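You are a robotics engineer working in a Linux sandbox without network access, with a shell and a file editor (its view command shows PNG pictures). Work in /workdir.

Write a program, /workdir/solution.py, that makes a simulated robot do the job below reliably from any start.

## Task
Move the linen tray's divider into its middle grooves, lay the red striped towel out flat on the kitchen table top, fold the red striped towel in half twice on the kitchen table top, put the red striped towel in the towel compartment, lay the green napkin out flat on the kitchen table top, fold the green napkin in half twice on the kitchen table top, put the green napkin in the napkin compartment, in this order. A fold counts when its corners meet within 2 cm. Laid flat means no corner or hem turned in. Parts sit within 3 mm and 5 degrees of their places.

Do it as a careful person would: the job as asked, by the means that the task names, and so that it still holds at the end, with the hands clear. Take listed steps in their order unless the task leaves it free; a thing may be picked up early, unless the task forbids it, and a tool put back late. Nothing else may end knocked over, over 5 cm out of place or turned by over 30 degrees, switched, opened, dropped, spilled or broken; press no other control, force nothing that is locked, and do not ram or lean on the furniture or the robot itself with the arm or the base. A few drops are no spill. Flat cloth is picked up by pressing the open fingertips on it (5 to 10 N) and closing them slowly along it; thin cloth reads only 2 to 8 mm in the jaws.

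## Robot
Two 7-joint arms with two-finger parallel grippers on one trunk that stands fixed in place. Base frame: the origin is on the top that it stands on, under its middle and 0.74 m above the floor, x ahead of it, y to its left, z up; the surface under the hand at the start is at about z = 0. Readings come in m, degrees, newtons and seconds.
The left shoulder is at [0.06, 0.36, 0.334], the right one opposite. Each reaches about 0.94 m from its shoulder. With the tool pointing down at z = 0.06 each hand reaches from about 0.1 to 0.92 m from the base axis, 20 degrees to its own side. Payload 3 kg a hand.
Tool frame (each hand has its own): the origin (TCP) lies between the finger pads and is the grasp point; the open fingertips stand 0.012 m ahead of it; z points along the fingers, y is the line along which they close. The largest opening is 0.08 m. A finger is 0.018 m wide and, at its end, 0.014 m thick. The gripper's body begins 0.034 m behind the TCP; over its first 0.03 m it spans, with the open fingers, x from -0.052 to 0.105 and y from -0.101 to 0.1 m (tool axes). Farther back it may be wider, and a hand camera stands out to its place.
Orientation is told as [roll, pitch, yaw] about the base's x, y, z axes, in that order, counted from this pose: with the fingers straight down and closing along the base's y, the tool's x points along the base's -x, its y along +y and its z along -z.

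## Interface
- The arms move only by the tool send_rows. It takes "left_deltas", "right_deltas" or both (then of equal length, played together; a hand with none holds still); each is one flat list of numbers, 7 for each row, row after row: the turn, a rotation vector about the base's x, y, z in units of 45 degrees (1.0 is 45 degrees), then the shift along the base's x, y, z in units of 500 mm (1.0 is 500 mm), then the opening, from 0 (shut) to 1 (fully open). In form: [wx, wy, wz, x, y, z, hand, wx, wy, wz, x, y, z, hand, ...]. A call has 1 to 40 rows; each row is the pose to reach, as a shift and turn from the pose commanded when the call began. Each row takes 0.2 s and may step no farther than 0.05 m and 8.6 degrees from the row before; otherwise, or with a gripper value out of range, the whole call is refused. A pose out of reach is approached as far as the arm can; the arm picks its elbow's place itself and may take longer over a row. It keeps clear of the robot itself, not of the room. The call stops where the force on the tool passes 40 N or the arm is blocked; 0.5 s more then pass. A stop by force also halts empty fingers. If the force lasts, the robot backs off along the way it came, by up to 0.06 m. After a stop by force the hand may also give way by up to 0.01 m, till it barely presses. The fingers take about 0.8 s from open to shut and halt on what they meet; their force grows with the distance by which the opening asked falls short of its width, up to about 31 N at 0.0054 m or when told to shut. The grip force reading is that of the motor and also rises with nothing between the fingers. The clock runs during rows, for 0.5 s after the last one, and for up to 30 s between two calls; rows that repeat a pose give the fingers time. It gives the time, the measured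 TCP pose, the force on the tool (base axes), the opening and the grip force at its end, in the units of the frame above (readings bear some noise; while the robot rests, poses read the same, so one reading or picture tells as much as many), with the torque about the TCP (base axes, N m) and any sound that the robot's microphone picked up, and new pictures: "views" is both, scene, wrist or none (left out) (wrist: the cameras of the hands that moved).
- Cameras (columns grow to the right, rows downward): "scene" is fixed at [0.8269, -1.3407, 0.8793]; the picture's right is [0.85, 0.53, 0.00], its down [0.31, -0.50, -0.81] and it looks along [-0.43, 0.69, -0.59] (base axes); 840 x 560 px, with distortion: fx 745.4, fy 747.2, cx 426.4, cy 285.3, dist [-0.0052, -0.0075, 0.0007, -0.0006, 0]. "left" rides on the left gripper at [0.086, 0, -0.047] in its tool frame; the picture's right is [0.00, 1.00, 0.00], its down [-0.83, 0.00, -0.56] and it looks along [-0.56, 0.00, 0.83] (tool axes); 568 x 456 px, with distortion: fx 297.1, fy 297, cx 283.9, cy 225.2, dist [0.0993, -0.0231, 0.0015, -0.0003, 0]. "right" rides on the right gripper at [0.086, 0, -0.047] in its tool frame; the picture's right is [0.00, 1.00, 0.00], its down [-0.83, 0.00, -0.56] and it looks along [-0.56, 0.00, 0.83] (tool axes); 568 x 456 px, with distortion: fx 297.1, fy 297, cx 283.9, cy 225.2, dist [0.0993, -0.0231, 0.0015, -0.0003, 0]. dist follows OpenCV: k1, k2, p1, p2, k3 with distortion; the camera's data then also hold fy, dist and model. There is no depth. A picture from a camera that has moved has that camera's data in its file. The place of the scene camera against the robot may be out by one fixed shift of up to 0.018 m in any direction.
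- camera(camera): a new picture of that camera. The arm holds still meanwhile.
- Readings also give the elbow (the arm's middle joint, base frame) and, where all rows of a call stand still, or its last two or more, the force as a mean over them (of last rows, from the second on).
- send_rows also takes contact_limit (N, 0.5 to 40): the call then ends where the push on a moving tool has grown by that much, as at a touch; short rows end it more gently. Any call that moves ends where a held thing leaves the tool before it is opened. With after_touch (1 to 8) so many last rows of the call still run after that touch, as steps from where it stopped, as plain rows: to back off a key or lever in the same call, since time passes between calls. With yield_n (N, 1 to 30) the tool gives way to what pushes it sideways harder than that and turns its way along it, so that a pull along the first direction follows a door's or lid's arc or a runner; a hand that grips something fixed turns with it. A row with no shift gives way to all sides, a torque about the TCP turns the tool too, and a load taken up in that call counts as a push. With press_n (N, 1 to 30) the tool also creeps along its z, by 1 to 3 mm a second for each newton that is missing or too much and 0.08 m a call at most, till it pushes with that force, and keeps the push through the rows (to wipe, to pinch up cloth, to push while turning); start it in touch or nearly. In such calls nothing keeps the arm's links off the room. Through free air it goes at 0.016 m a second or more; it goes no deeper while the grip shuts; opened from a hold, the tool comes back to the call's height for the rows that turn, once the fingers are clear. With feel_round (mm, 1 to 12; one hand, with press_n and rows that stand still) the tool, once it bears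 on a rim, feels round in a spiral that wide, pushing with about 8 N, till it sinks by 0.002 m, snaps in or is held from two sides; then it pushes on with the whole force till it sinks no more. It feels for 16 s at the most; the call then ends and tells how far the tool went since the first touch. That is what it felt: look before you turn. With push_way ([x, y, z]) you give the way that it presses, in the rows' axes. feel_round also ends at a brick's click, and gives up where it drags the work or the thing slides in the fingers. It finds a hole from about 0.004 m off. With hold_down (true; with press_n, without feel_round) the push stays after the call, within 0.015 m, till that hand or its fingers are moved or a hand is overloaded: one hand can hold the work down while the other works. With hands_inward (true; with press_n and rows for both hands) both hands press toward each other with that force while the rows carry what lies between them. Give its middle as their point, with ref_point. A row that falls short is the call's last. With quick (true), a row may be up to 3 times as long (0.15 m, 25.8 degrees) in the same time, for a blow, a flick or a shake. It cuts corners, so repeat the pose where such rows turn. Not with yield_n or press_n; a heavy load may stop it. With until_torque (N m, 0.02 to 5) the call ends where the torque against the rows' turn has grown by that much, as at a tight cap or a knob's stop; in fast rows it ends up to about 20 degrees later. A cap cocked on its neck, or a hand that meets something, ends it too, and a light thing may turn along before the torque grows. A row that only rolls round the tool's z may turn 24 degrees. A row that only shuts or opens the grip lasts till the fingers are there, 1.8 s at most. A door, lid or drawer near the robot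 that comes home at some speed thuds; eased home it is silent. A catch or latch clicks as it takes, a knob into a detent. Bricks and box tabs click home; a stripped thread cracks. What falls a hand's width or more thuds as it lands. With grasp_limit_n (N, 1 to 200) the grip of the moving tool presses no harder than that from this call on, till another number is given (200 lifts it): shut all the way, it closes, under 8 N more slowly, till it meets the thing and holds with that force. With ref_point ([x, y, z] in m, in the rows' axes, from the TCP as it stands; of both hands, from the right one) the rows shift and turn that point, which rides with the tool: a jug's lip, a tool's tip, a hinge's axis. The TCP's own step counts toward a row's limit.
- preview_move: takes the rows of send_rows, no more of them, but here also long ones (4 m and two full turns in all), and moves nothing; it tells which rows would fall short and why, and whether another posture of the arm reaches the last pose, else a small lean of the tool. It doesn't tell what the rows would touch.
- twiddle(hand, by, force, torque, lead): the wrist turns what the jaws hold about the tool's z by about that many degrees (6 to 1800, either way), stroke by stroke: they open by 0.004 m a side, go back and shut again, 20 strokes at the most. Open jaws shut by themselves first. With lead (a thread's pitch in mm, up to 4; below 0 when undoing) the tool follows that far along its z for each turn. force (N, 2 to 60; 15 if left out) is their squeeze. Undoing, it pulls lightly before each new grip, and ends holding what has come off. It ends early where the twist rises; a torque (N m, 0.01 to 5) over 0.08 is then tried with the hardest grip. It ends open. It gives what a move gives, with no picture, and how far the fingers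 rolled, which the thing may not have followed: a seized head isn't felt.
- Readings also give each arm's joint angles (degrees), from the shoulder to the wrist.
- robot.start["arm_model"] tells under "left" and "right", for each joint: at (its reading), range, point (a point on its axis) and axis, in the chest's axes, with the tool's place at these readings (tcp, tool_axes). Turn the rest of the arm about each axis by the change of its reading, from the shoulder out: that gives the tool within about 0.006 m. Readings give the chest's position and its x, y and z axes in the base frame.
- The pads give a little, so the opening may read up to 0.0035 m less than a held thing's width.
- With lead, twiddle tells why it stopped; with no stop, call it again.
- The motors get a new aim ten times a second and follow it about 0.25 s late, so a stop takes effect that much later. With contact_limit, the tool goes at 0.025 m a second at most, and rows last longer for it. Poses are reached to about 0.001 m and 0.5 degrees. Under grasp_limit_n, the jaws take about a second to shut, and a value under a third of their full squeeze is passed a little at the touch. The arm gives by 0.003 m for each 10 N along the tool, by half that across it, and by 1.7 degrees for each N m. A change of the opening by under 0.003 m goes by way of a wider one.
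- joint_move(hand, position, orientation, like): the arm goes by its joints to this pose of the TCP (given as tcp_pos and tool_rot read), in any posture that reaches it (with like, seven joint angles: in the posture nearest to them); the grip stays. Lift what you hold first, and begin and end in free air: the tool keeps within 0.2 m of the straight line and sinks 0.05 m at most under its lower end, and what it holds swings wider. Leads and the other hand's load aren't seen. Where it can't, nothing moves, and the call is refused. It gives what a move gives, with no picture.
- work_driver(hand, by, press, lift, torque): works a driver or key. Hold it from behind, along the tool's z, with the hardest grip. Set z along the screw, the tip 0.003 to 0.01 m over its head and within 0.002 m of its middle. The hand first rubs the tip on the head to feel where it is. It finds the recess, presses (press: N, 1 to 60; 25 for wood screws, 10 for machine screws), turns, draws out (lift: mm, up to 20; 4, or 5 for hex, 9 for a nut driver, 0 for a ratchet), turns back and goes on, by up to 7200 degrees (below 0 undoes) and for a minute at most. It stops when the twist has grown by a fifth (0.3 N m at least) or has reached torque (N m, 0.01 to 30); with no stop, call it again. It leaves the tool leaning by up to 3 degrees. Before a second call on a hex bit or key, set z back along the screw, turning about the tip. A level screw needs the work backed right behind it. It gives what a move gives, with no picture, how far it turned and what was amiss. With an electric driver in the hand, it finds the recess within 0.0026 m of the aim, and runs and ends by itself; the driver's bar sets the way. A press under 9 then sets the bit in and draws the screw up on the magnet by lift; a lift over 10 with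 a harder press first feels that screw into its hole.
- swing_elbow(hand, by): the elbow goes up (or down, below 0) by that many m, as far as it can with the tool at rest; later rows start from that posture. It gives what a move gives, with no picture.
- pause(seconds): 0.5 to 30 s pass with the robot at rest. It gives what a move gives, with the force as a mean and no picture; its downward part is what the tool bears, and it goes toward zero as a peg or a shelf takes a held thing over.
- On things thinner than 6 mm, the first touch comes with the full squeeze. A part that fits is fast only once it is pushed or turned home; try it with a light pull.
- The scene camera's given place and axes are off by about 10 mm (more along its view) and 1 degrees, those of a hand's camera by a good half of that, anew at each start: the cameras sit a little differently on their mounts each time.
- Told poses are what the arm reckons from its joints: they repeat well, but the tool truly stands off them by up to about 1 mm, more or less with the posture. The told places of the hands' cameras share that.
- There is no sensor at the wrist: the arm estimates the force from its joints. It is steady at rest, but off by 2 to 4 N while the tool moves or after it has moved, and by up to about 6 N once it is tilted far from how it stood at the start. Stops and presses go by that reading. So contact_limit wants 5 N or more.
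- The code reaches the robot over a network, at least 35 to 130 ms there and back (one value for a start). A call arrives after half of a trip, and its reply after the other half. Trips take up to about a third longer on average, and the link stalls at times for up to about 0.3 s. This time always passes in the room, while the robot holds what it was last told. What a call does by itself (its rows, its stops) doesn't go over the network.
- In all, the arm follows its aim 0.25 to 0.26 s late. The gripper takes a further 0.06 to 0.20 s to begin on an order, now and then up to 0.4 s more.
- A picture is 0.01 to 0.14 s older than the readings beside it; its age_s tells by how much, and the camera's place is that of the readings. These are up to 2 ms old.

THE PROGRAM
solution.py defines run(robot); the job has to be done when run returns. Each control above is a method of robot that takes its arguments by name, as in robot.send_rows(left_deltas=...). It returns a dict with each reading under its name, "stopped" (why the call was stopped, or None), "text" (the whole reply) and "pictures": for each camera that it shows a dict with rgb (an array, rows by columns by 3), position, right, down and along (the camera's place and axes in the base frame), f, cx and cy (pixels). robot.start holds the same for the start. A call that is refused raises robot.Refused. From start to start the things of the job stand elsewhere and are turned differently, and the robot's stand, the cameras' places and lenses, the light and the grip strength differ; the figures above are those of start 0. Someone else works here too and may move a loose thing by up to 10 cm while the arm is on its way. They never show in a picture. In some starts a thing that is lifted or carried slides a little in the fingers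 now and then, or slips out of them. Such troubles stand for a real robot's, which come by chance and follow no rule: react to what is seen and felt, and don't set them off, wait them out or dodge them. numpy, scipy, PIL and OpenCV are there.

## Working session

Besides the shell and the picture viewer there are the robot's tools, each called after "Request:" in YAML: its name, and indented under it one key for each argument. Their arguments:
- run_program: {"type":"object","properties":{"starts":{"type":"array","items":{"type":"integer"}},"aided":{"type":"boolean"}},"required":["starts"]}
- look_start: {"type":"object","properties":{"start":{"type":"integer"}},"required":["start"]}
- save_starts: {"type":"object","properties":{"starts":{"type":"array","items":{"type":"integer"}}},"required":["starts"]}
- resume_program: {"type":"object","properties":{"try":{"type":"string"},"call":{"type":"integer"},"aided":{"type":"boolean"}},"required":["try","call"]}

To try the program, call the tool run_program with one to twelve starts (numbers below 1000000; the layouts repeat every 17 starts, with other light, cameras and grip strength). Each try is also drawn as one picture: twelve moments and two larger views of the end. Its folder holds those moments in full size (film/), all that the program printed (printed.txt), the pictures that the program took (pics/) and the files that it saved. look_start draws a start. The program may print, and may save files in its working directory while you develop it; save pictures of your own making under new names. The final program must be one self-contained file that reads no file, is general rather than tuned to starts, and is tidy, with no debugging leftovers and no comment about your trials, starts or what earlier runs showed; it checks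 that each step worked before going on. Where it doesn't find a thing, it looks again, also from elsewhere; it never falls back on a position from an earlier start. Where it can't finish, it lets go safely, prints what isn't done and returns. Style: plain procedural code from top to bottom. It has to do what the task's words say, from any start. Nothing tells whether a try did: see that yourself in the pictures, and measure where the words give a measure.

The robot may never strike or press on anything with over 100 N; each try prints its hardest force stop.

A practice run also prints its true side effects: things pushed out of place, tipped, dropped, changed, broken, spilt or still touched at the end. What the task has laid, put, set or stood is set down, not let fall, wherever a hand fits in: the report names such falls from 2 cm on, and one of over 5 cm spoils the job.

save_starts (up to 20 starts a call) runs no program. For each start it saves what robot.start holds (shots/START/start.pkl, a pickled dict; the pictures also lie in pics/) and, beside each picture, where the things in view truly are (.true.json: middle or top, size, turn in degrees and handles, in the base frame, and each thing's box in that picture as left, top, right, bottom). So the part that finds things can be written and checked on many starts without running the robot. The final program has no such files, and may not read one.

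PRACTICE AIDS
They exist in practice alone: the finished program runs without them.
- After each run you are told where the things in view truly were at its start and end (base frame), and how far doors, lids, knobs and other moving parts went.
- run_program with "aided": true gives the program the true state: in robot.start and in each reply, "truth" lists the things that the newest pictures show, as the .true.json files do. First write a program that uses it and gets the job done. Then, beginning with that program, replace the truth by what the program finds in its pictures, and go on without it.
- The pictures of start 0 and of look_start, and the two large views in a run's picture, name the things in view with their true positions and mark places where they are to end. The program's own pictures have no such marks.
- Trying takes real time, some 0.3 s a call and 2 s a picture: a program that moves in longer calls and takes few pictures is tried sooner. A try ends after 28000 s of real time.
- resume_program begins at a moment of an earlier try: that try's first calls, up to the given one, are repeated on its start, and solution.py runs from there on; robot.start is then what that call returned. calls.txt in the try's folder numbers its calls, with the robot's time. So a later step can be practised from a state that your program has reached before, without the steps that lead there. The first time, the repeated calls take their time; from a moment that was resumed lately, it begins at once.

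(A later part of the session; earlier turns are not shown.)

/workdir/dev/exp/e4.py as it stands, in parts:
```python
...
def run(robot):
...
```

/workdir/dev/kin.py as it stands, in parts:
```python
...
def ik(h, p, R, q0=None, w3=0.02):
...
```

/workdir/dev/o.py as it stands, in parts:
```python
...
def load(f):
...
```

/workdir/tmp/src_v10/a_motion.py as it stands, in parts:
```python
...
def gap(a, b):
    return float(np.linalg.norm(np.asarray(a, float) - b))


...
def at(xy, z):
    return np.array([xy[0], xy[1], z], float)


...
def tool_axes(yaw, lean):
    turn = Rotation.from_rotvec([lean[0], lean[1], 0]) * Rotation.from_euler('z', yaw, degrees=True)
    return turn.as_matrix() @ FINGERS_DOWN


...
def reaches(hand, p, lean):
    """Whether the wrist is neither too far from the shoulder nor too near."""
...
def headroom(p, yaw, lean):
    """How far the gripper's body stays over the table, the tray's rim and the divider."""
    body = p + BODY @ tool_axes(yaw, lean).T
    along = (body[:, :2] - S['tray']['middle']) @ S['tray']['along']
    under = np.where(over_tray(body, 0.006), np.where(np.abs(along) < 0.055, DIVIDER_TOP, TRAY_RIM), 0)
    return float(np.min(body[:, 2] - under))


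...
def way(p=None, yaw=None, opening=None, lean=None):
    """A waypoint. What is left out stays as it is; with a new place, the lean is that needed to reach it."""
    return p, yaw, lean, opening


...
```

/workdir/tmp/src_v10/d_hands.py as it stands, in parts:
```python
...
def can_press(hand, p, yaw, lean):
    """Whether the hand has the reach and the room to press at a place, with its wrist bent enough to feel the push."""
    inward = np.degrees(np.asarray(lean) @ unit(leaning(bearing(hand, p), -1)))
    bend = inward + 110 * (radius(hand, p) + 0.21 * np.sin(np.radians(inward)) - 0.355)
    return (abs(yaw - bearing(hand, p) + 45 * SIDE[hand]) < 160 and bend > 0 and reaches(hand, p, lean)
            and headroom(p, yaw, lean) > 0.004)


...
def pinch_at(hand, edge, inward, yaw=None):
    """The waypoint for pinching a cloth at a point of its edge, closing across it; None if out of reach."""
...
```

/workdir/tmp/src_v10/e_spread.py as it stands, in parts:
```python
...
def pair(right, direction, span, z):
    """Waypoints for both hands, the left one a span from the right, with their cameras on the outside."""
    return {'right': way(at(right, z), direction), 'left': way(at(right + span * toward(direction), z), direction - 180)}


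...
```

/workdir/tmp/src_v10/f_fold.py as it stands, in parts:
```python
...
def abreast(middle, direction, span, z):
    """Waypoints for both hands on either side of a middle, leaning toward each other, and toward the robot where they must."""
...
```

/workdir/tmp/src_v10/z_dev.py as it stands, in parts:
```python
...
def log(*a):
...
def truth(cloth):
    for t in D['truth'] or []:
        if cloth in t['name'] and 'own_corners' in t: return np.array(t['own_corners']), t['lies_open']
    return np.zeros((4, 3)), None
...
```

View /workdir/tmp/m.jpg

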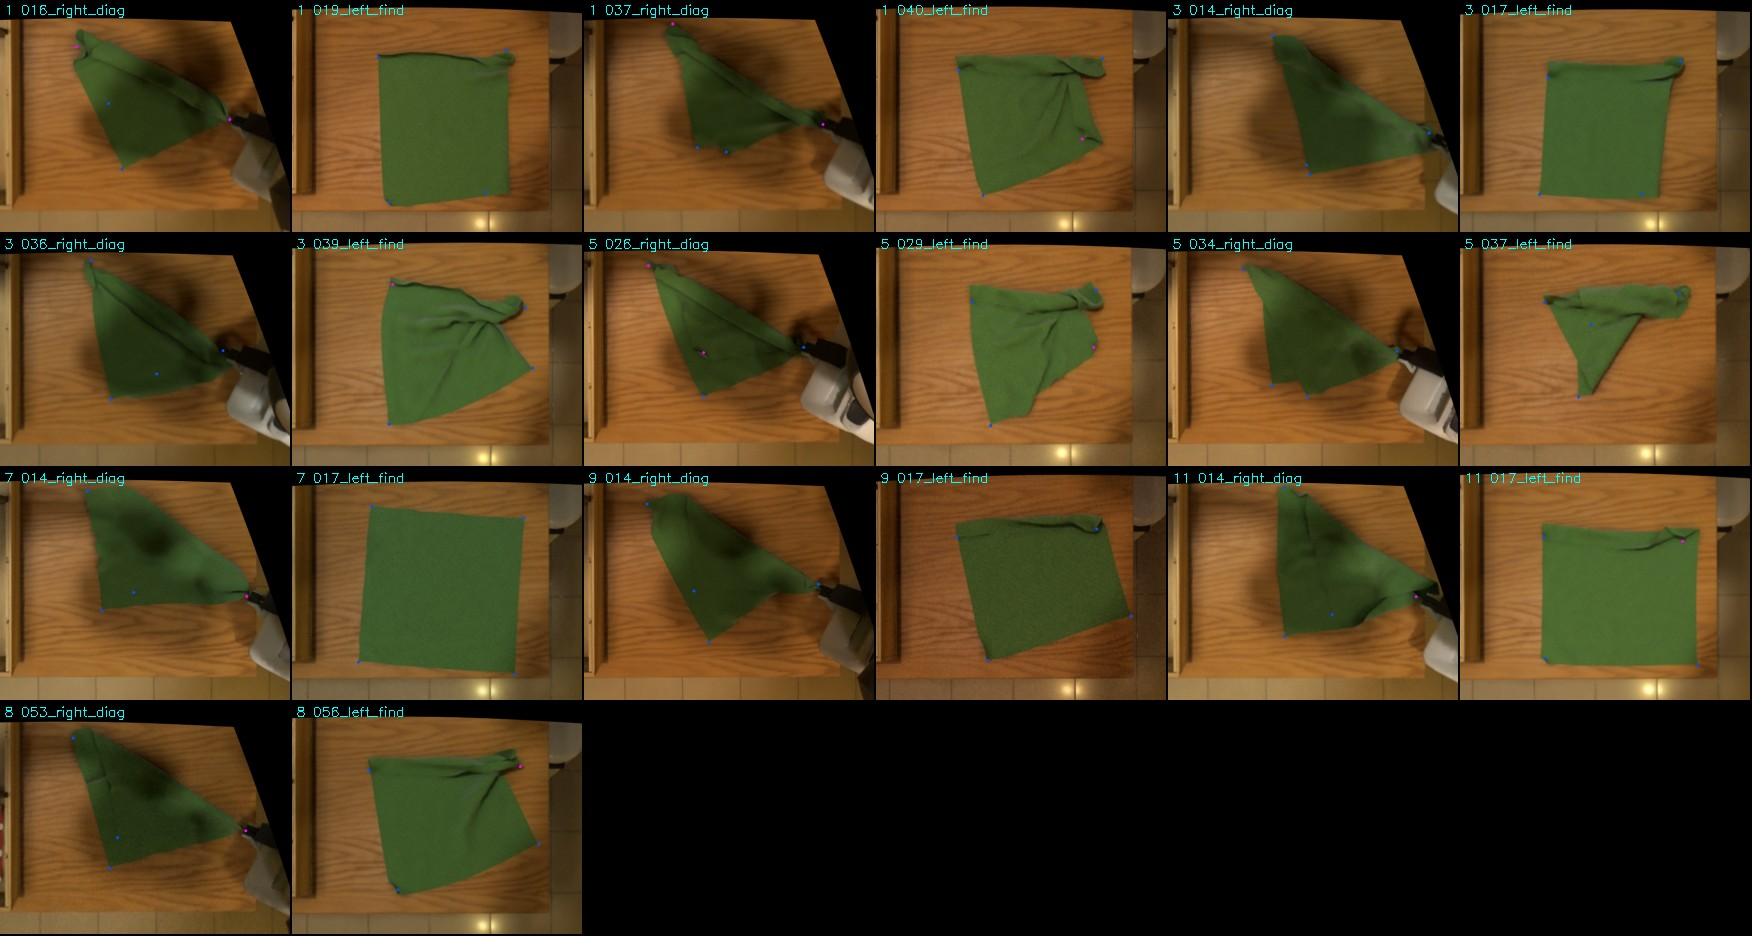

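```bash
cd /workdir/dev && python - <<'EOF'
import re,glob,ast,numpy as np
for k in range(12):
    t=open(f'../runs/016_start{k}/log.txt').read().split('\n')
    for i,l in enumerate(t):
        if ' RECT ' in l:
            m=re.match(r'\[\d+s (\d+)\.\d c\d+\] RECT (\[\[.*?\]\]) (\[.*?\]) (\S+) (\S+) (\S+) (\S+) (.*)',l)
            q,miss,stray,L,Dp,area,tr=m.groups()[1:]; tr=ast.literal_eval(tr); miss=np.array(ast.literal_eval(miss)); q=np.array(ast.literal_eval(q))
            if miss.max()<0.03 and float(stray)<0.03:
                c=np.array(tr[0]); nxt=t[i+1].split('] ',1)[-1][:12]
                print(k,m.group(1),nxt,'miss',np.round(miss*1000).astype(int).tolist(),'stray',round(float(stray)*1000),'L',L,'D',Dp,'xmax',q[:,0].max(),'y',q[:,1].min(),q[:,1].max(),'open',tr[1], 'z',int(c[:,2].min()*1000),int(c[:,2].max()*1000))
EOF
```

```text
0 256 STATE None 0 miss [12, 19, 16, 7] stray 25 L 0.4018 D 0.2991 xmax 0.5996 y 0.0722 0.5091 open 0.87 z 1 23
0 294 STATE None 0 miss [12, 5, 6, 2] stray 10 L 0.4244 D 0.2447 xmax 0.6119 y 0.0868 0.5163 open 0.8 z -73 23
0 310 STATE None 0 miss [14, 5, 5, 1] stray 12 L 0.4285 D 0.3141 xmax 0.6005 y 0.0681 0.5052 open 1.0 z 1 23
0 353 STATE 1 1 0  miss [11, 3, 0, 0] stray 9 L 0.2186 D 0.319 xmax 0.5955 y 0.1684 0.3879 open 0.5 z 1 25
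0 411 STATE None 2 miss [2, 27, 1, 0] stray 20 L 0.223 D 0.1715 xmax 0.5948 y 0.141 0.368 open 0.28 z 1 10
1 26 STATE None 0 miss [24, 23, 24, 20] stray 23 L 0.2324 D 0.0937 xmax 0.5106 y -0.8938 -0.6231 open 0.18 z 1 11
1 45 STATE None 0 miss [22, 17, 22, 21] stray 22 L 0.2303 D 0.0988 xmax 0.5085 y -0.9007 -0.6332 open 0.2 z 1 5
1 170 STATE None 0 miss [11, 15, 1, 10] stray 14 L 0.264 D 0.3019 xmax 0.6009 y 0.1778 0.4475 open 0.76 z 1 17
1 210 STATE None 0 miss [1, 1, 13, 16] stray 28 L 0.2814 D 0.2365 xmax 0.64 y 0.1771 0.4625 open 0.66 z -41 20
1 233 STATE None 0 miss [1, 9, 8, 23] stray 30 L 0.2874 D 0.2875 xmax 0.569 y 0.1719 0.4832 open 0.77 z 2 20
1 430 STATE None 0 miss [6, 4, 9, 5] stray 13 L 0.2674 D 0.2705 xmax 0.6208 y 0.184 0.4683 open 0.71 z -55 15
2 168 STATE None 0 miss [6, 14, 11, 0] stray 28 L 0.4194 D 0.2701 xmax 0.5993 y 0.0817 0.5264 open 0.84 z 1 13
2 204 STATE None 0 miss [2, 0, 2, 11] stray 9 L 0.4285 D 0.2543 xmax 0.6084 y 0.0885 0.52 open 0.84 z -56 26
2 220 STATE 0 0 1  miss [0, 5, 3, 3] stray 4 L 0.4317 D 0.3174 xmax 0.605 y 0.076 0.5127 open 1.0 z 1 25
2 259 STATE 1 1 0  miss [5, 2, 1, 1] stray 5 L 0.2189 D 0.3199 xmax 0.5963 y 0.1676 0.3872 open 0.51 z 1 4
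2 309 STATE 2 2 0  miss [3, 10, 5, 10] stray 9 L 0.2201 D 0.1643 xmax 0.5777 y 0.1403 0.3708 open 0.26 z 1 4
2 361 STATE 2 2 1  miss [1, 10, 6, 9] stray 9 L 0.2191 D 0.1643 xmax 0.6031 y 0.1316 0.3639 open 0.26 z 1 4
2 401 STATE None 2 miss [0, 12, 2, 10] stray 9 L 0.2196 D 0.1591 xmax 0.612 y 0.1224 0.3656 open 0.26 z 1 4
2 430 STATE None 2 miss [0, 10, 3, 10] stray 9 L 0.218 D 0.1537 xmax 0.628 y 0.1162 0.3662 open 0.26 z 1 4
3 26 STATE None 0 miss [23, 10, 12, 19] stray 21 L 0.2467 D 0.1007 xmax 0.5658 y -0.9054 -0.6013 open 0.21 z 1 24
3 151 STATE None 0 miss [0, 4, 3, 16] stray 24 L 0.2496 D 0.2774 xmax 0.5817 y 0.1651 0.4417 open 0.67 z 1 8
3 186 STATE None 0 miss [2, 1, 7, 1] stray 11 L 0.2563 D 0.2735 xmax 0.621 y 0.2121 0.484 open 0.7 z -46 1
3 240 STATE None 0 miss [6, 5, 1, 2] stray 21 L 0.2615 D 0.3056 xmax 0.5847 y 0.1971 0.4665 open 0.77 z 1 1
3 281 STATE None 0 miss [6, 2, 3, 5] stray 15 L 0.2661 D 0.2822 xmax 0.6169 y 0.18 0.4538 open 0.75 z -32 2
3 426 STATE None 0 miss [9, 3, 3, 10] stray 8 L 0.3182 D 0.257 xmax 0.6153 y 0.1672 0.4931 open 0.8 z -56 22
3 440 STATE 0 0 1  miss [10, 3, 3, 9] stray 9 L 0.3197 D 0.3153 xmax 0.5883 y 0.1578 0.4866 open 0.95 z 1 21
3 451 STATE 0 1 1  miss [9, 3, 4, 9] stray 9 L 0.3198 D 0.3153 xmax 0.5882 y 0.1574 0.4867 open 0.95 z 1 21
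3 463 STATE 0 1 1  miss [9, 2, 3, 9] stray 9 L 0.3196 D 0.3151 xmax 0.5883 y 0.158 0.4872 open 0.95 z 1 21
3 474 STATE 0 1 1  miss [9, 3, 3, 9] stray 9 L 0.3198 D 0.3153 xmax 0.5884 y 0.1577 0.4868 open 0.95 z 1 21
3 485 STATE 0 1 1  miss [9, 2, 3, 9] stray 9 L 0.3198 D 0.3154 xmax 0.5879 y 0.1578 0.4869 open 0.95 z 1 21
3 496 STATE 0 1 1  miss [10, 3, 3, 9] stray 9 L 0.3197 D 0.3152 xmax 0.5879 y 0.1579 0.4869 open 0.95 z 1 21
3 507 STATE 0 1 1  miss [9, 3, 3, 9] stray 9 L 0.3197 D 0.3153 xmax 0.5882 y 0.1579 0.4867 open 0.95 z 1 21
3 518 STATE 0 1 1  miss [10, 3, 3, 9] stray 9 L 0.3197 D 0.3152 xmax 0.5884 y 0.1577 0.4867 open 0.95 z 1 21
3 530 STATE 0 1 1  miss [9, 2, 3, 10] stray 9 L 0.3196 D 0.3149 xmax 0.5879 y 0.1578 0.4867 open 0.95 z 1 21
3 541 STATE 0 1 1  miss [10, 3, 4, 9] stray 9 L 0.3198 D 0.3152 xmax 0.5882 y 0.1577 0.487 open 0.95 z 1 21
4 205 STATE None 0 miss [2, 5, 10, 0] stray 14 L 0.4265 D 0.2277 xmax 0.5487 y 0.0776 0.5591 open 0.72 z -11 10
4 247 STATE None 0 miss [4, 2, 3, 3] stray 5 L 0.4294 D 0.262 xmax 0.6105 y 0.0856 0.5167 open 0.88 z -55 7
4 263 STATE 0 0 1  miss [0, 2, 3, 2] stray 3 L 0.429 D 0.3173 xmax 0.6023 y 0.0821 0.5162 open 1.0 z 1 8
4 302 STATE 1 1 0  miss [1, 2, 1, 1] stray 6 L 0.2192 D 0.3176 xmax 0.5936 y 0.1735 0.397 open 0.5 z 1 8
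4 333 STATE 2 2 0  miss [0, 4, 4, 3] stray 4 L 0.2198 D 0.1621 xmax 0.5608 y 0.1493 0.3712 open 0.27 z 1 11
5 26 STATE None 0 miss [4, 24, 29, 23] stray 20 L 0.2181 D 0.0946 xmax 0.568 y -0.8441 -0.6149 open 0.2 z 1 1
5 468 STATE None 0 miss [10, 20, 7, 10] stray 14 L 0.1883 D 0.1079 xmax 0.5173 y 0.1572 0.3642 open 0.2 z 1 7
6 178 STATE None 0 miss [22, 4, 8, 1] stray 18 L 0.3647 D 0.2375 xmax 0.6126 y 0.1087 0.4942 open 0.66 z -74 20
7 24 STATE None 0 miss [23, 20, 10, 29] stray 19 L 0.2033 D 0.0987 xmax 0.5658 y -0.8207 -0.6028 open 0.17 z 1 57
7 125 STATE 0 0 0  miss [4, 5, 2, 0] stray 4 L 0.3209 D 0.3206 xmax 0.5946 y 0.1359 0.4781 open 0.99 z 1 1
7 136 STATE 0 1 1  miss [4, 5, 2, 1] stray 4 L 0.321 D 0.3208 xmax 0.5949 y 0.1357 0.4778 open 0.99 z 1 1
7 147 STATE 0 1 1  miss [4, 5, 2, 0] stray 4 L 0.3208 D 0.3206 xmax 0.5946 y 0.1355 0.4778 open 0.99 z 1 1
7 159 STATE 0 1 1  miss [4, 5, 2, 0] stray 4 L 0.3208 D 0.3206 xmax 0.5949 y 0.136 0.4782 open 0.99 z 1 1
7 170 STATE 0 1 1  miss [4, 5, 2, 0] stray 4 L 0.3209 D 0.3207 xmax 0.5948 y 0.1351 0.4777 open 0.99 z 1 1
7 181 STATE 0 1 1  miss [4, 5, 2, 0] stray 3 L 0.3207 D 0.3205 xmax 0.5947 y 0.1357 0.4776 open 0.99 z 1 1
7 193 STATE 0 1 1  miss [4, 5, 2, 0] stray 4 L 0.3209 D 0.3206 xmax 0.5946 y 0.1357 0.4778 open 0.99 z 1 1
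7 204 STATE 0 1 1  miss [4, 5, 2, 0] stray 3 L 0.3209 D 0.3206 xmax 0.5946 y 0.1356 0.4778 open 0.99 z 1 1
7 215 STATE 0 1 1  miss [4, 5, 2, 0] stray 4 L 0.3207 D 0.3205 xmax 0.5945 y 0.1355 0.4776 open 0.99 z 1 1
7 226 STATE 0 1 1  miss [4, 5, 3, 0] stray 4 L 0.3209 D 0.3206 xmax 0.5947 y 0.1358 0.4781 open 0.99 z 1 1
7 238 STATE 0 1 1  miss [4, 5, 2, 0] stray 4 L 0.3209 D 0.3206 xmax 0.5949 y 0.1356 0.478 open 0.99 z 1 1
7 249 STATE 0 1 1  miss [4, 5, 2, 0] stray 4 L 0.3209 D 0.3206 xmax 0.5947 y 0.1357 0.4777 open 0.99 z 1 1
7 260 STATE 0 1 1  miss [4, 5, 2, 0] stray 4 L 0.3207 D 0.3203 xmax 0.595 y 0.1356 0.4775 open 0.99 z 1 1
7 272 STATE 0 1 1  miss [4, 5, 3, 0] stray 4 L 0.3208 D 0.3206 xmax 0.5947 y 0.1356 0.4775 open 0.99 z 1 1
7 282 STATE 0 1 1  miss [4, 4, 2, 0] stray 4 L 0.3208 D 0.3206 xmax 0.5946 y 0.1356 0.4779 open 0.99 z 1 1
7 293 STATE 0 1 1  miss [4, 5, 3, 0] stray 4 L 0.3209 D 0.3206 xmax 0.5947 y 0.1353 0.4779 open 0.99 z 1 1
7 305 STATE 0 1 1  miss [4, 5, 2, 0] stray 3 L 0.3208 D 0.3206 xmax 0.5947 y 0.1355 0.4778 open 0.99 z 1 1
7 316 STATE 0 1 1  miss [4, 5, 2, 0] stray 4 L 0.3209 D 0.3206 xmax 0.5947 y 0.1354 0.4776 open 0.99 z 1 1
7 328 STATE 0 1 1  miss [4, 5, 2, 0] stray 3 L 0.3208 D 0.3207 xmax 0.5947 y 0.1353 0.4777 open 0.99 z 1 1
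7 341 STATE 0 1 1  miss [4, 5, 2, 0] stray 4 L 0.3211 D 0.3207 xmax 0.5947 y 0.1355 0.4781 open 0.99 z 1 1
7 353 STATE 0 1 1  miss [4, 5, 2, 0] stray 4 L 0.3209 D 0.3207 xmax 0.5948 y 0.1355 0.4777 open 0.99 z 1 1
7 366 STATE 0 1 1  miss [4, 5, 2, 0] stray 4 L 0.3208 D 0.3206 xmax 0.5946 y 0.1356 0.4777 open 0.99 z 1 1
7 378 STATE 0 1 1  miss [4, 5, 2, 0] stray 4 L 0.3209 D 0.3205 xmax 0.5946 y 0.1354 0.478 open 0.99 z 1 1
7 412 STATE 1 1 0  miss [3, 11, 8, 1] stray 8 L 0.1595 D 0.3267 xmax 0.6063 y 0.1675 0.3368 open 0.5 z 1 3
7 460 STATE None 2 miss [30, 0, 15, 4] stray 21 L 0.1556 D 0.3153 xmax 0.5852 y 0.1651 0.3502 open 0.47 z 1 3
8 143 STATE None 0 miss [4, 16, 21, 2] stray 20 L 0.3998 D 0.3006 xmax 0.5985 y 0.0811 0.5084 open 0.86 z 1 13
8 184 STATE None 0 miss [2, 5, 2, 2] stray 5 L 0.4302 D 0.2508 xmax 0.6113 y 0.0806 0.5128 open 0.83 z -55 7
8 199 STATE 0 0 1  miss [0, 5, 6, 1] stray 5 L 0.4305 D 0.3163 xmax 0.6043 y 0.072 0.5077 open 1.0 z 1 8
8 235 STATE 1 1 0  miss [4, 2, 0, 2] stray 4 L 0.2185 D 0.317 xmax 0.5938 y 0.1674 0.3874 open 0.51 z 1 7
8 268 STATE 2 2 0  miss [3, 5, 2, 1] stray 4 L 0.2186 D 0.1623 xmax 0.5706 y 0.1446 0.3663 open 0.27 z 1 4
8 336 STATE None 0 miss [24, 18, 29, 9] stray 21 L 0.2392 D 0.0923 xmax 0.5591 y -0.8475 -0.5884 open 0.19 z 1 35
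8 444 STATE None 0 miss [2, 24, 14, 5] stray 29 L 0.3038 D 0.2539 xmax 0.5857 y 0.1576 0.4978 open 0.71 z 1 28
8 482 STATE None 0 miss [4, 2, 2, 4] stray 4 L 0.3191 D 0.291 xmax 0.616 y 0.1581 0.4785 open 0.9 z -31 3
8 498 STATE 0 0 1  miss [2, 2, 1, 3] stray 3 L 0.3196 D 0.3232 xmax 0.6003 y 0.1611 0.4852 open 1.0 z 1 7
8 536 STATE 1 1 0  miss [3, 2, 1, 1] stray 4 L 0.1613 D 0.3238 xmax 0.593 y 0.1686 0.3307 open 0.5 z 1 10
9 135 STATE None 0 miss [10, 13, 4, 3] stray 9 L 0.3089 D 0.2596 xmax 0.5754 y 0.161 0.5271 open 0.76 z 1 18
9 179 STATE None 0 miss [15, 3, 6, 20] stray 25 L 0.318 D 0.2462 xmax 0.6104 y 0.1687 0.4947 open 0.76 z -62 28
9 247 STATE None 0 miss [6, 2, 8, 13] stray 13 L 0.3159 D 0.2556 xmax 0.6081 y 0.1673 0.4947 open 0.8 z -63 1
9 264 STATE None 0 miss [5, 4, 9, 17] stray 12 L 0.3173 D 0.3231 xmax 0.5984 y 0.1705 0.4948 open 0.99 z 1 15
9 303 STATE None 0 miss [5, 1, 9, 12] stray 11 L 0.3171 D 0.2418 xmax 0.6101 y 0.1676 0.4967 open 0.77 z -79 1
9 319 STATE None 0 miss [5, 4, 9, 15] stray 11 L 0.3164 D 0.3221 xmax 0.5962 y 0.1703 0.4939 open 0.98 z 1 4
9 329 STATE None 1 miss [5, 4, 9, 14] stray 11 L 0.3164 D 0.3221 xmax 0.5963 y 0.1704 0.494 open 0.98 z 1 4
9 377 STATE None 0 miss [7, 3, 7, 13] stray 12 L 0.3158 D 0.2595 xmax 0.6125 y 0.1716 0.4942 open 0.82 z -63 1
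9 392 STATE None 0 miss [6, 6, 9, 15] stray 11 L 0.3169 D 0.3215 xmax 0.5996 y 0.1729 0.4979 open 0.98 z 1 1
9 404 STATE None 1 miss [6, 5, 9, 15] stray 11 L 0.317 D 0.3216 xmax 0.5992 y 0.1725 0.4976 open 0.98 z 1 1
9 445 STATE None 0 miss [20, 20, 20, 21] stray 23 L 0.1786 D 0.1162 xmax 0.5633 y 0.1448 0.3895 open 0.19 z 1 12
11 26 STATE None 0 miss [25, 23, 25, 18] stray 23 L 0.2333 D 0.0942 xmax 0.5105 y -0.8944 -0.6238 open 0.18 z 1 11
11 128 STATE None 0 miss [2, 12, 3, 5] stray 9 L 0.3179 D 0.2794 xmax 0.5775 y 0.1687 0.49 open 0.86 z 1 21
11 163 STATE None 0 miss [14, 0, 8, 13] stray 19 L 0.3197 D 0.2669 xmax 0.6223 y 0.1601 0.4861 open 0.83 z -53 9
11 178 STATE None 0 miss [11, 7, 6, 13] stray 10 L 0.3196 D 0.319 xmax 0.6007 y 0.1638 0.5054 open 0.98 z 1 11
11 214 STATE None 0 miss [11, 2, 3, 14] stray 11 L 0.3205 D 0.2676 xmax 0.6136 y 0.1616 0.483 open 0.84 z -53 9
11 228 STATE None 0 miss [11, 9, 3, 14] stray 10 L 0.3193 D 0.3209 xmax 0.6021 y 0.1665 0.4985 open 0.98 z 1 12
11 261 STATE None 0 miss [11, 1, 3, 15] stray 10 L 0.3206 D 0.2589 xmax 0.61 y 0.1643 0.4862 open 0.84 z -57 7
11 277 STATE None 0 miss [11, 15, 6, 14] stray 10 L 0.3198 D 0.3208 xmax 0.6036 y 0.166 0.4982 open 0.98 z 1 14
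11 290 STATE None 1 miss [10, 15, 6, 14] stray 10 L 0.3198 D 0.3209 xmax 0.6035 y 0.1662 0.4983 open 0.98 z 1 14
11 325 STATE None 0 miss [10, 3, 3, 15] stray 11 L 0.3221 D 0.27 xmax 0.6149 y 0.159 0.4833 open 0.84 z -49 6
11 342 STATE None 0 miss [10, 12, 4, 14] stray 10 L 0.3212 D 0.3204 xmax 0.6002 y 0.1644 0.4938 open 0.98 z 1 13
11 377 STATE 1 1 0  miss [7, 11, 2, 2] stray 8 L 0.1621 D 0.3244 xmax 0.5932 y 0.1763 0.3413 open 0.49 z 1 14
11 413 STATE None 2 miss [4, 3, 13, 15] stray 12 L 0.1621 D 0.3093 xmax 0.5915 y 0.1751 0.3481 open 0.48 z 1 13
```

```bash
cd /workdir/dev && python - <<'EOF'
import glob,subprocess,pickle,numpy as np
import o
fs=[]
for k,t in ((0,310),(2,220),(3,440),(9,264),(11,178),(4,263)):
    a=sorted(glob.glob(f'../runs/016_start{k}/s*.pkl'))
    for i,f in enumerate(a):
        if 'find' in f:
            d=pickle.load(open(f,'rb'))
            if abs(d['now']['clock']-t)<1.5:
                d=o.load(f); print(k,f[-20:],o.truth(['towel','napkin'][k%2])[0].tolist())
                out=[g for g in a[:i] if '_out' in g][-1]; edge=[g for g in a[:i] if '_edge' in g][-1]
                fs+=[out,f]
                print('   out',o.load(out) and o.truth(['towel','napkin'][k%2])[0].tolist())
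subprocess.run(['python','o.py','raw','4','480']+fs)
EOF
```

```text
0 0/s034_left_find.pkl [[0.284, 0.502, 0.007], [0.599, 0.502, 0.001], [0.594, 0.068, 0.001], [0.302, 0.104, 0.023]]
   out [[0.265, 0.503, 0.047], [0.289, 0.511, 0.314], [0.296, 0.08, 0.314], [0.278, 0.117, 0.064]]
2 2/s028_left_find.pkl [[0.598, 0.076, 0.001], [0.282, 0.085, 0.005], [0.299, 0.506, 0.025], [0.601, 0.509, 0.001]]
   out [[0.297, 0.08, 0.315], [0.295, 0.093, 0.041], [0.263, 0.5, 0.064], [0.291, 0.515, 0.314]]
3 3/s047_left_find.pkl [[0.286, 0.479, 0.021], [0.585, 0.473, 0.012], [0.586, 0.155, 0.001], [0.294, 0.172, 0.021]]
   out [[0.261, 0.485, 0.045], [0.291, 0.474, 0.34], [0.29, 0.161, 0.328], [0.276, 0.184, 0.049]]
9 9/s033_left_find.pkl [[0.274, 0.177, 0.001], [0.287, 0.456, 0.001], [0.596, 0.488, 0.001], [0.597, 0.173, 0.015]]
   out [[0.27, 0.176, 0.048], [0.279, 0.451, 0.085], [0.279, 0.476, 0.307], [0.309, 0.167, 0.324]]
11 1/s025_left_find.pkl [[0.286, 0.165, 0.001], [0.597, 0.192, 0.011], [0.579, 0.506, 0.001], [0.272, 0.469, 0.01]]
   out [[0.285, 0.172, 0.052], [0.288, 0.17, 0.332], [0.283, 0.483, 0.31], [0.259, 0.473, 0.07]]
4 4/s033_left_find.pkl [[0.286, 0.512, 0.001], [0.6, 0.514, 0.001], [0.601, 0.083, 0.006], [0.286, 0.082, 0.008]]
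   out [[0.286, 0.513, 0.049], [0.297, 0.511, 0.309], [0.296, 0.088, 0.316], [0.294, 0.089, 0.042]]
```

View /workdir/tmp/m.jpg

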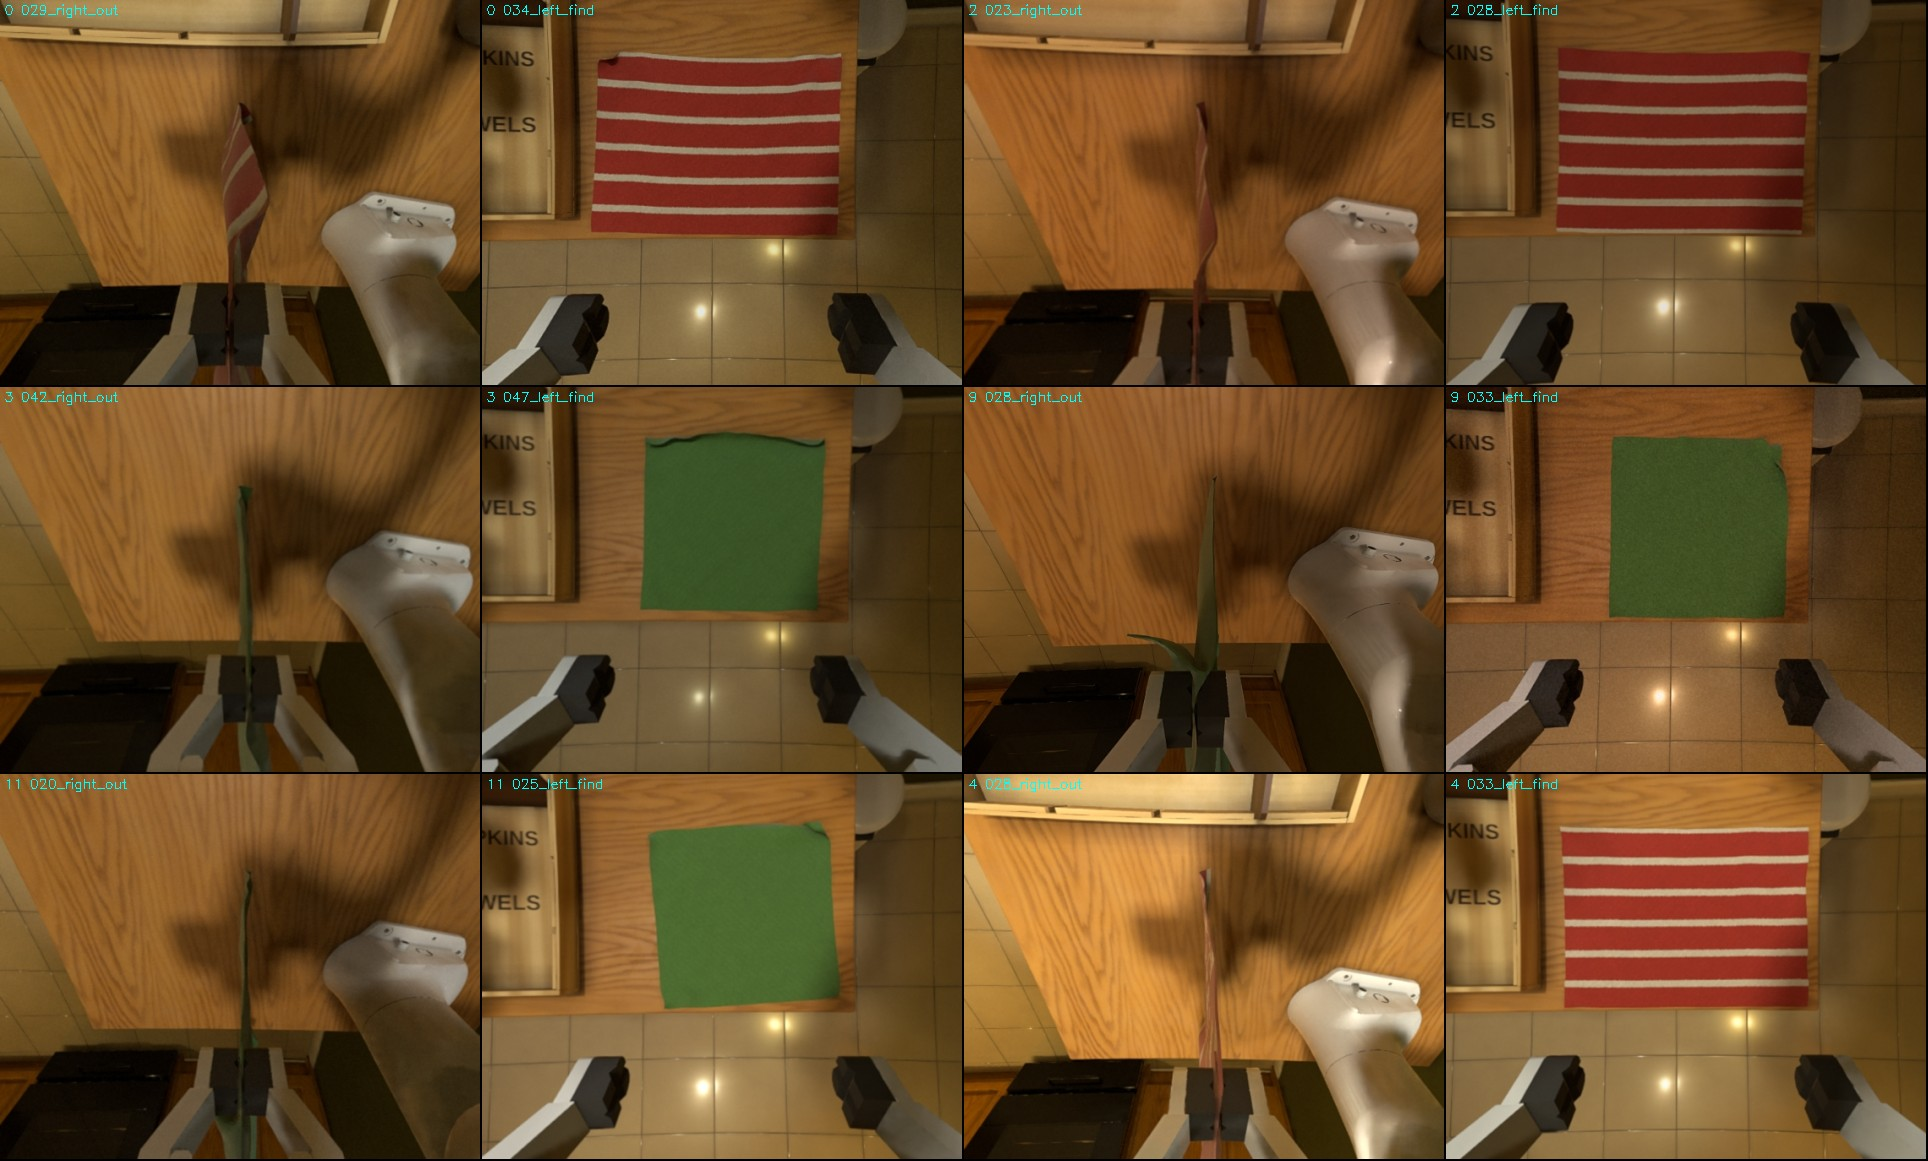

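```bash
cd /workdir/dev && cat > k5.py <<'EOF'
import o,kin,numpy as np,sys
from o import *
def show(tag,ws):
    out=[];qs={}
    for h,w in ws.items():
        q,e=kin.ik(h,w[0],tool_axes(w[1],w[2])); qs[h]=q
        out.append(f"{h[0]}{np.round(w[0]*1000).astype(int).tolist()} {'' if reaches(h,w[0],w[2]) else 'REACH '}{'' if e<2 else 'ERR '} hr{headroom(w[0],w[1],w[2])*1000:.0f} q4 {q[3]:.0f} q6 {q[5]:.0f} cp{int(can_press(h,*w[:3]))}")
    a=kin.gap(qs['left'],qs['right']); print(tag,*out,f"gap {a[0]*1000:.0f} {a[1]} {a[2]}")
print(kin.gap([5, 4, -2, 129, 0, 47, -175],[72, 42, 0, 84, 0, 53, 70]), kin.gap([3, 0, 1, 130, 0, 48, -175],[76, 40, -6, 84, 4, 55, 69]))
for y in (0.30,0.311,0.325):
  for zr,zl in ((0.12,0.22),(0.12,0.12),(0.1,0.1),(0.014,0.014),(0.2,0.2)):
    ws=abreast(np.array([0.44,y]),0,0.292,0.014)
    show(f'f1 {y}',{'left':way(at(ws['left'][0],zl),-180,0,ws['left'][2]),'right':way(at(ws['right'][0],zr),0,0,ws['right'][2])})
for y in (0.125,0.135,0.15,0.19):
  for span in (0.22,0.28):
    R=pinch_at('right',np.array([0.585-span,y]),np.array([0,1.]),0); L=pinch_at('left',np.array([0.585,y]),np.array([0,1.]),-180)
    if R and L:
        show(f'side {y} {span}',{'left':L,'right':R})
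        for s in (0.25,0.5,0.75):
            e=pair(np.array([0.448,0.311-span/2]),90,span,0.37)
            ws={h:way(at(w[0],0.07)*(1-s)+s*e[h][0],w[1]*(1-s)+s*e[h][1],0,np.zeros(2)) for h,w in (('left',L),('right',R))}
            show('    up',ws)
    else: print(y,span,R,L)
EOF
python k5.py
```

```text
(np.float64(0.043), 'sh', 'wr') (np.float64(0.048), 'fore', 'l7')
f1 0.3 l[586, 300, 220]  hr239 q4 123 q6 56 cp1 r[294, 300, 120]  hr139 q4 93 q6 45 cp1 gap 46 sh wr
f1 0.3 l[586, 300, 120]  hr139 q4 126 q6 43 cp1 r[294, 300, 120]  hr139 q4 93 q6 45 cp1 gap 46 sh wr
f1 0.3 l[586, 300, 100]  hr119 q4 125 q6 41 cp1 r[294, 300, 100]  hr119 q4 93 q6 43 cp1 gap 50 sh wr
f1 0.3 l[586, 300, 14]  hr33 q4 123 q6 31 cp1 r[294, 300, 14]  hr33 q4 90 q6 36 cp1 gap 60 base cam
f1 0.3 l[586, 300, 200]  hr219 q4 124 q6 53 cp1 r[294, 300, 200]  hr219 q4 92 q6 53 cp1 gap 55 sh wr
f1 0.311 l[586, 311, 220]  hr239 q4 123 q6 56 cp1 r[294, 311, 120]  hr139 q4 90 q6 46 cp1 gap 40 sh wr
f1 0.311 l[586, 311, 120]  hr139 q4 126 q6 43 cp1 r[294, 311, 120]  hr139 q4 90 q6 46 cp1 gap 40 sh wr
f1 0.311 l[586, 311, 100]  hr119 q4 126 q6 40 cp1 r[294, 311, 100]  hr119 q4 90 q6 44 cp1 gap 44 sh wr
f1 0.311 l[586, 311, 14]  hr33 q4 123 q6 31 cp1 r[294, 311, 14]  hr33 q4 86 q6 38 cp1 gap 56 base cam
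f1 0.311 l[586, 311, 200]  hr219 q4 124 q6 53 cp1 r[294, 311, 200]  hr219 q4 89 q6 54 cp1 gap 50 sh wr
f1 0.325 l[586, 325, 220]  hr239 q4 124 q6 56 cp1 r[294, 325, 120]  hr139 q4 86 q6 48 cp1 gap 34 sh wr
f1 0.325 l[586, 325, 120]  hr139 q4 126 q6 43 cp1 r[294, 325, 120]  hr139 q4 86 q6 48 cp1 gap 34 sh wr
f1 0.325 l[586, 325, 100]  hr119 q4 126 q6 40 cp1 r[294, 325, 100]  hr119 q4 85 q6 46 cp1 gap 38 sh wr
f1 0.325 l[586, 325, 14]  hr33 q4 124 q6 31 cp1 r[294, 325, 14]  hr33 q4 82 q6 40 cp1 gap 52 base cam
f1 0.325 l[586, 325, 200]  hr219 q4 124 q6 53 cp1 r[294, 325, 200]  hr219 q4 84 q6 56 cp1 gap 44 sh wr
0.125 0.22 None (array([0.585, 0.147, 0.014]), -180.0, array([-3.20611782e-17,  2.61799388e-01]), 0.05)
0.125 0.28 None (array([0.585, 0.147, 0.014]), -180.0, array([-3.20611782e-17,  2.61799388e-01]), 0.05)
side 0.135 0.22 l[585, 157, 14]  hr48 q4 122 q6 23 cp1 r[365, 157, 14]  hr48 q4 114 q6 27 cp1 gap 13 fore l7
    up l[551, 223, 145]  hr179 q4 136 q6 33 cp1 r[386, 168, 145]  hr179 q4 112 q6 42 cp1 gap -25 wr l7
    up l[516, 289, 220]  hr254 q4 143 q6 42 cp1 r[406, 179, 220]  hr254 q4 105 q6 53 cp1 gap -22 wr l7
    up l[482, 355, 295]  hr329 q4 145 q6 54 cp1 r[427, 190, 295]  hr329 q4 95 q6 64 cp1 gap 23 wr l7
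side 0.135 0.28 l[585, 157, 14]  hr48 q4 122 q6 23 cp1 r[305, 157, 14]  hr48 q4 120 q6 24 cp1 gap 66 fore l7
    up l[551, 230, 145]  hr179 q4 136 q6 33 cp1 r[341, 160, 145]  hr179 q4 118 q6 40 cp1 gap 23 wr l7
    up l[516, 304, 220]  hr254 q4 143 q6 42 cp1 r[376, 164, 220]  hr254 q4 112 q6 50 cp1 gap 13 wr l7
    up l[482, 378, 295]  hr329 q4 145 q6 54 cp1 r[412, 167, 295]  hr329 q4 102 q6 61 cp1 gap 59 wr l7
side 0.15 0.22 l[585, 172, 14]  hr48 q4 123 q6 22 cp1 r[365, 172, 14]  hr48 q4 111 q6 29 cp1 gap 11 fore l7
    up l[551, 234, 145]  hr179 q4 136 q6 33 cp1 r[386, 179, 145]  hr179 q4 109 q6 43 cp1 gap -25 wr l7
    up l[516, 296, 220]  hr254 q4 143 q6 42 cp1 r[406, 186, 220]  hr254 q4 103 q6 53 cp1 gap -24 wr l7
    up l[482, 359, 295]  hr329 q4 145 q6 54 cp1 r[427, 194, 295]  hr329 q4 94 q6 64 cp1 gap 22 wr l7
side 0.15 0.28 l[585, 172, 14]  hr48 q4 123 q6 22 cp1 r[305, 172, 14]  hr48 q4 117 q6 25 cp1 gap 66 fore l7
    up l[551, 242, 145]  hr179 q4 137 q6 33 cp1 r[341, 172, 145]  hr179 q4 116 q6 40 cp1 gap 22 wr l7
    up l[516, 312, 220]  hr254 q4 143 q6 42 cp1 r[376, 172, 220]  hr254 q4 110 q6 51 cp1 gap 12 wr l7
    up l[482, 381, 295]  hr329 q4 145 q6 54 cp1 r[412, 171, 295]  hr329 q4 101 q6 62 cp1 gap 58 wr l7
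side 0.19 0.22 l[585, 212, 14]  hr48 q4 125 q6 21 cp1 r[365, 212, 14]  hr48 q4 102 q6 33 cp1 gap 8 fore l7
    up l[551, 264, 145]  hr179 q4 138 q6 33 cp1 r[386, 209, 145]  hr179 q4 103 q6 46 cp1 gap -25 wr l7
    up l[516, 316, 220]  hr254 q4 143 q6 42 cp1 r[406, 207, 220]  hr254 q4 99 q6 55 cp1 gap -27 wr l7
    up l[482, 369, 295]  hr329 q4 145 q6 54 cp1 r[427, 204, 295]  hr329 q4 92 q6 65 cp1 gap 20 wr l7
side 0.19 0.28 l[585, 212, 14]  hr48 q4 125 q6 21 cp1 r[305, 212, 14]  hr48 q4 108 q6 30 cp1 gap 63 fore l7
    up l[551, 272, 145]  hr179 q4 138 q6 32 cp1 r[341, 202, 145]  hr179 q4 110 q6 43 cp1 gap 17 fore l7
    up l[516, 332, 220]  hr254 q4 144 q6 42 cp1 r[376, 192, 220]  hr254 q4 106 q6 52 cp1 gap 9 wr l7
    up l[482, 391, 295]  hr329 q4 145 q6 54 cp1 r[412, 181, 295]  hr329 q4 99 q6 62 cp1 gap 56 wr l7
```

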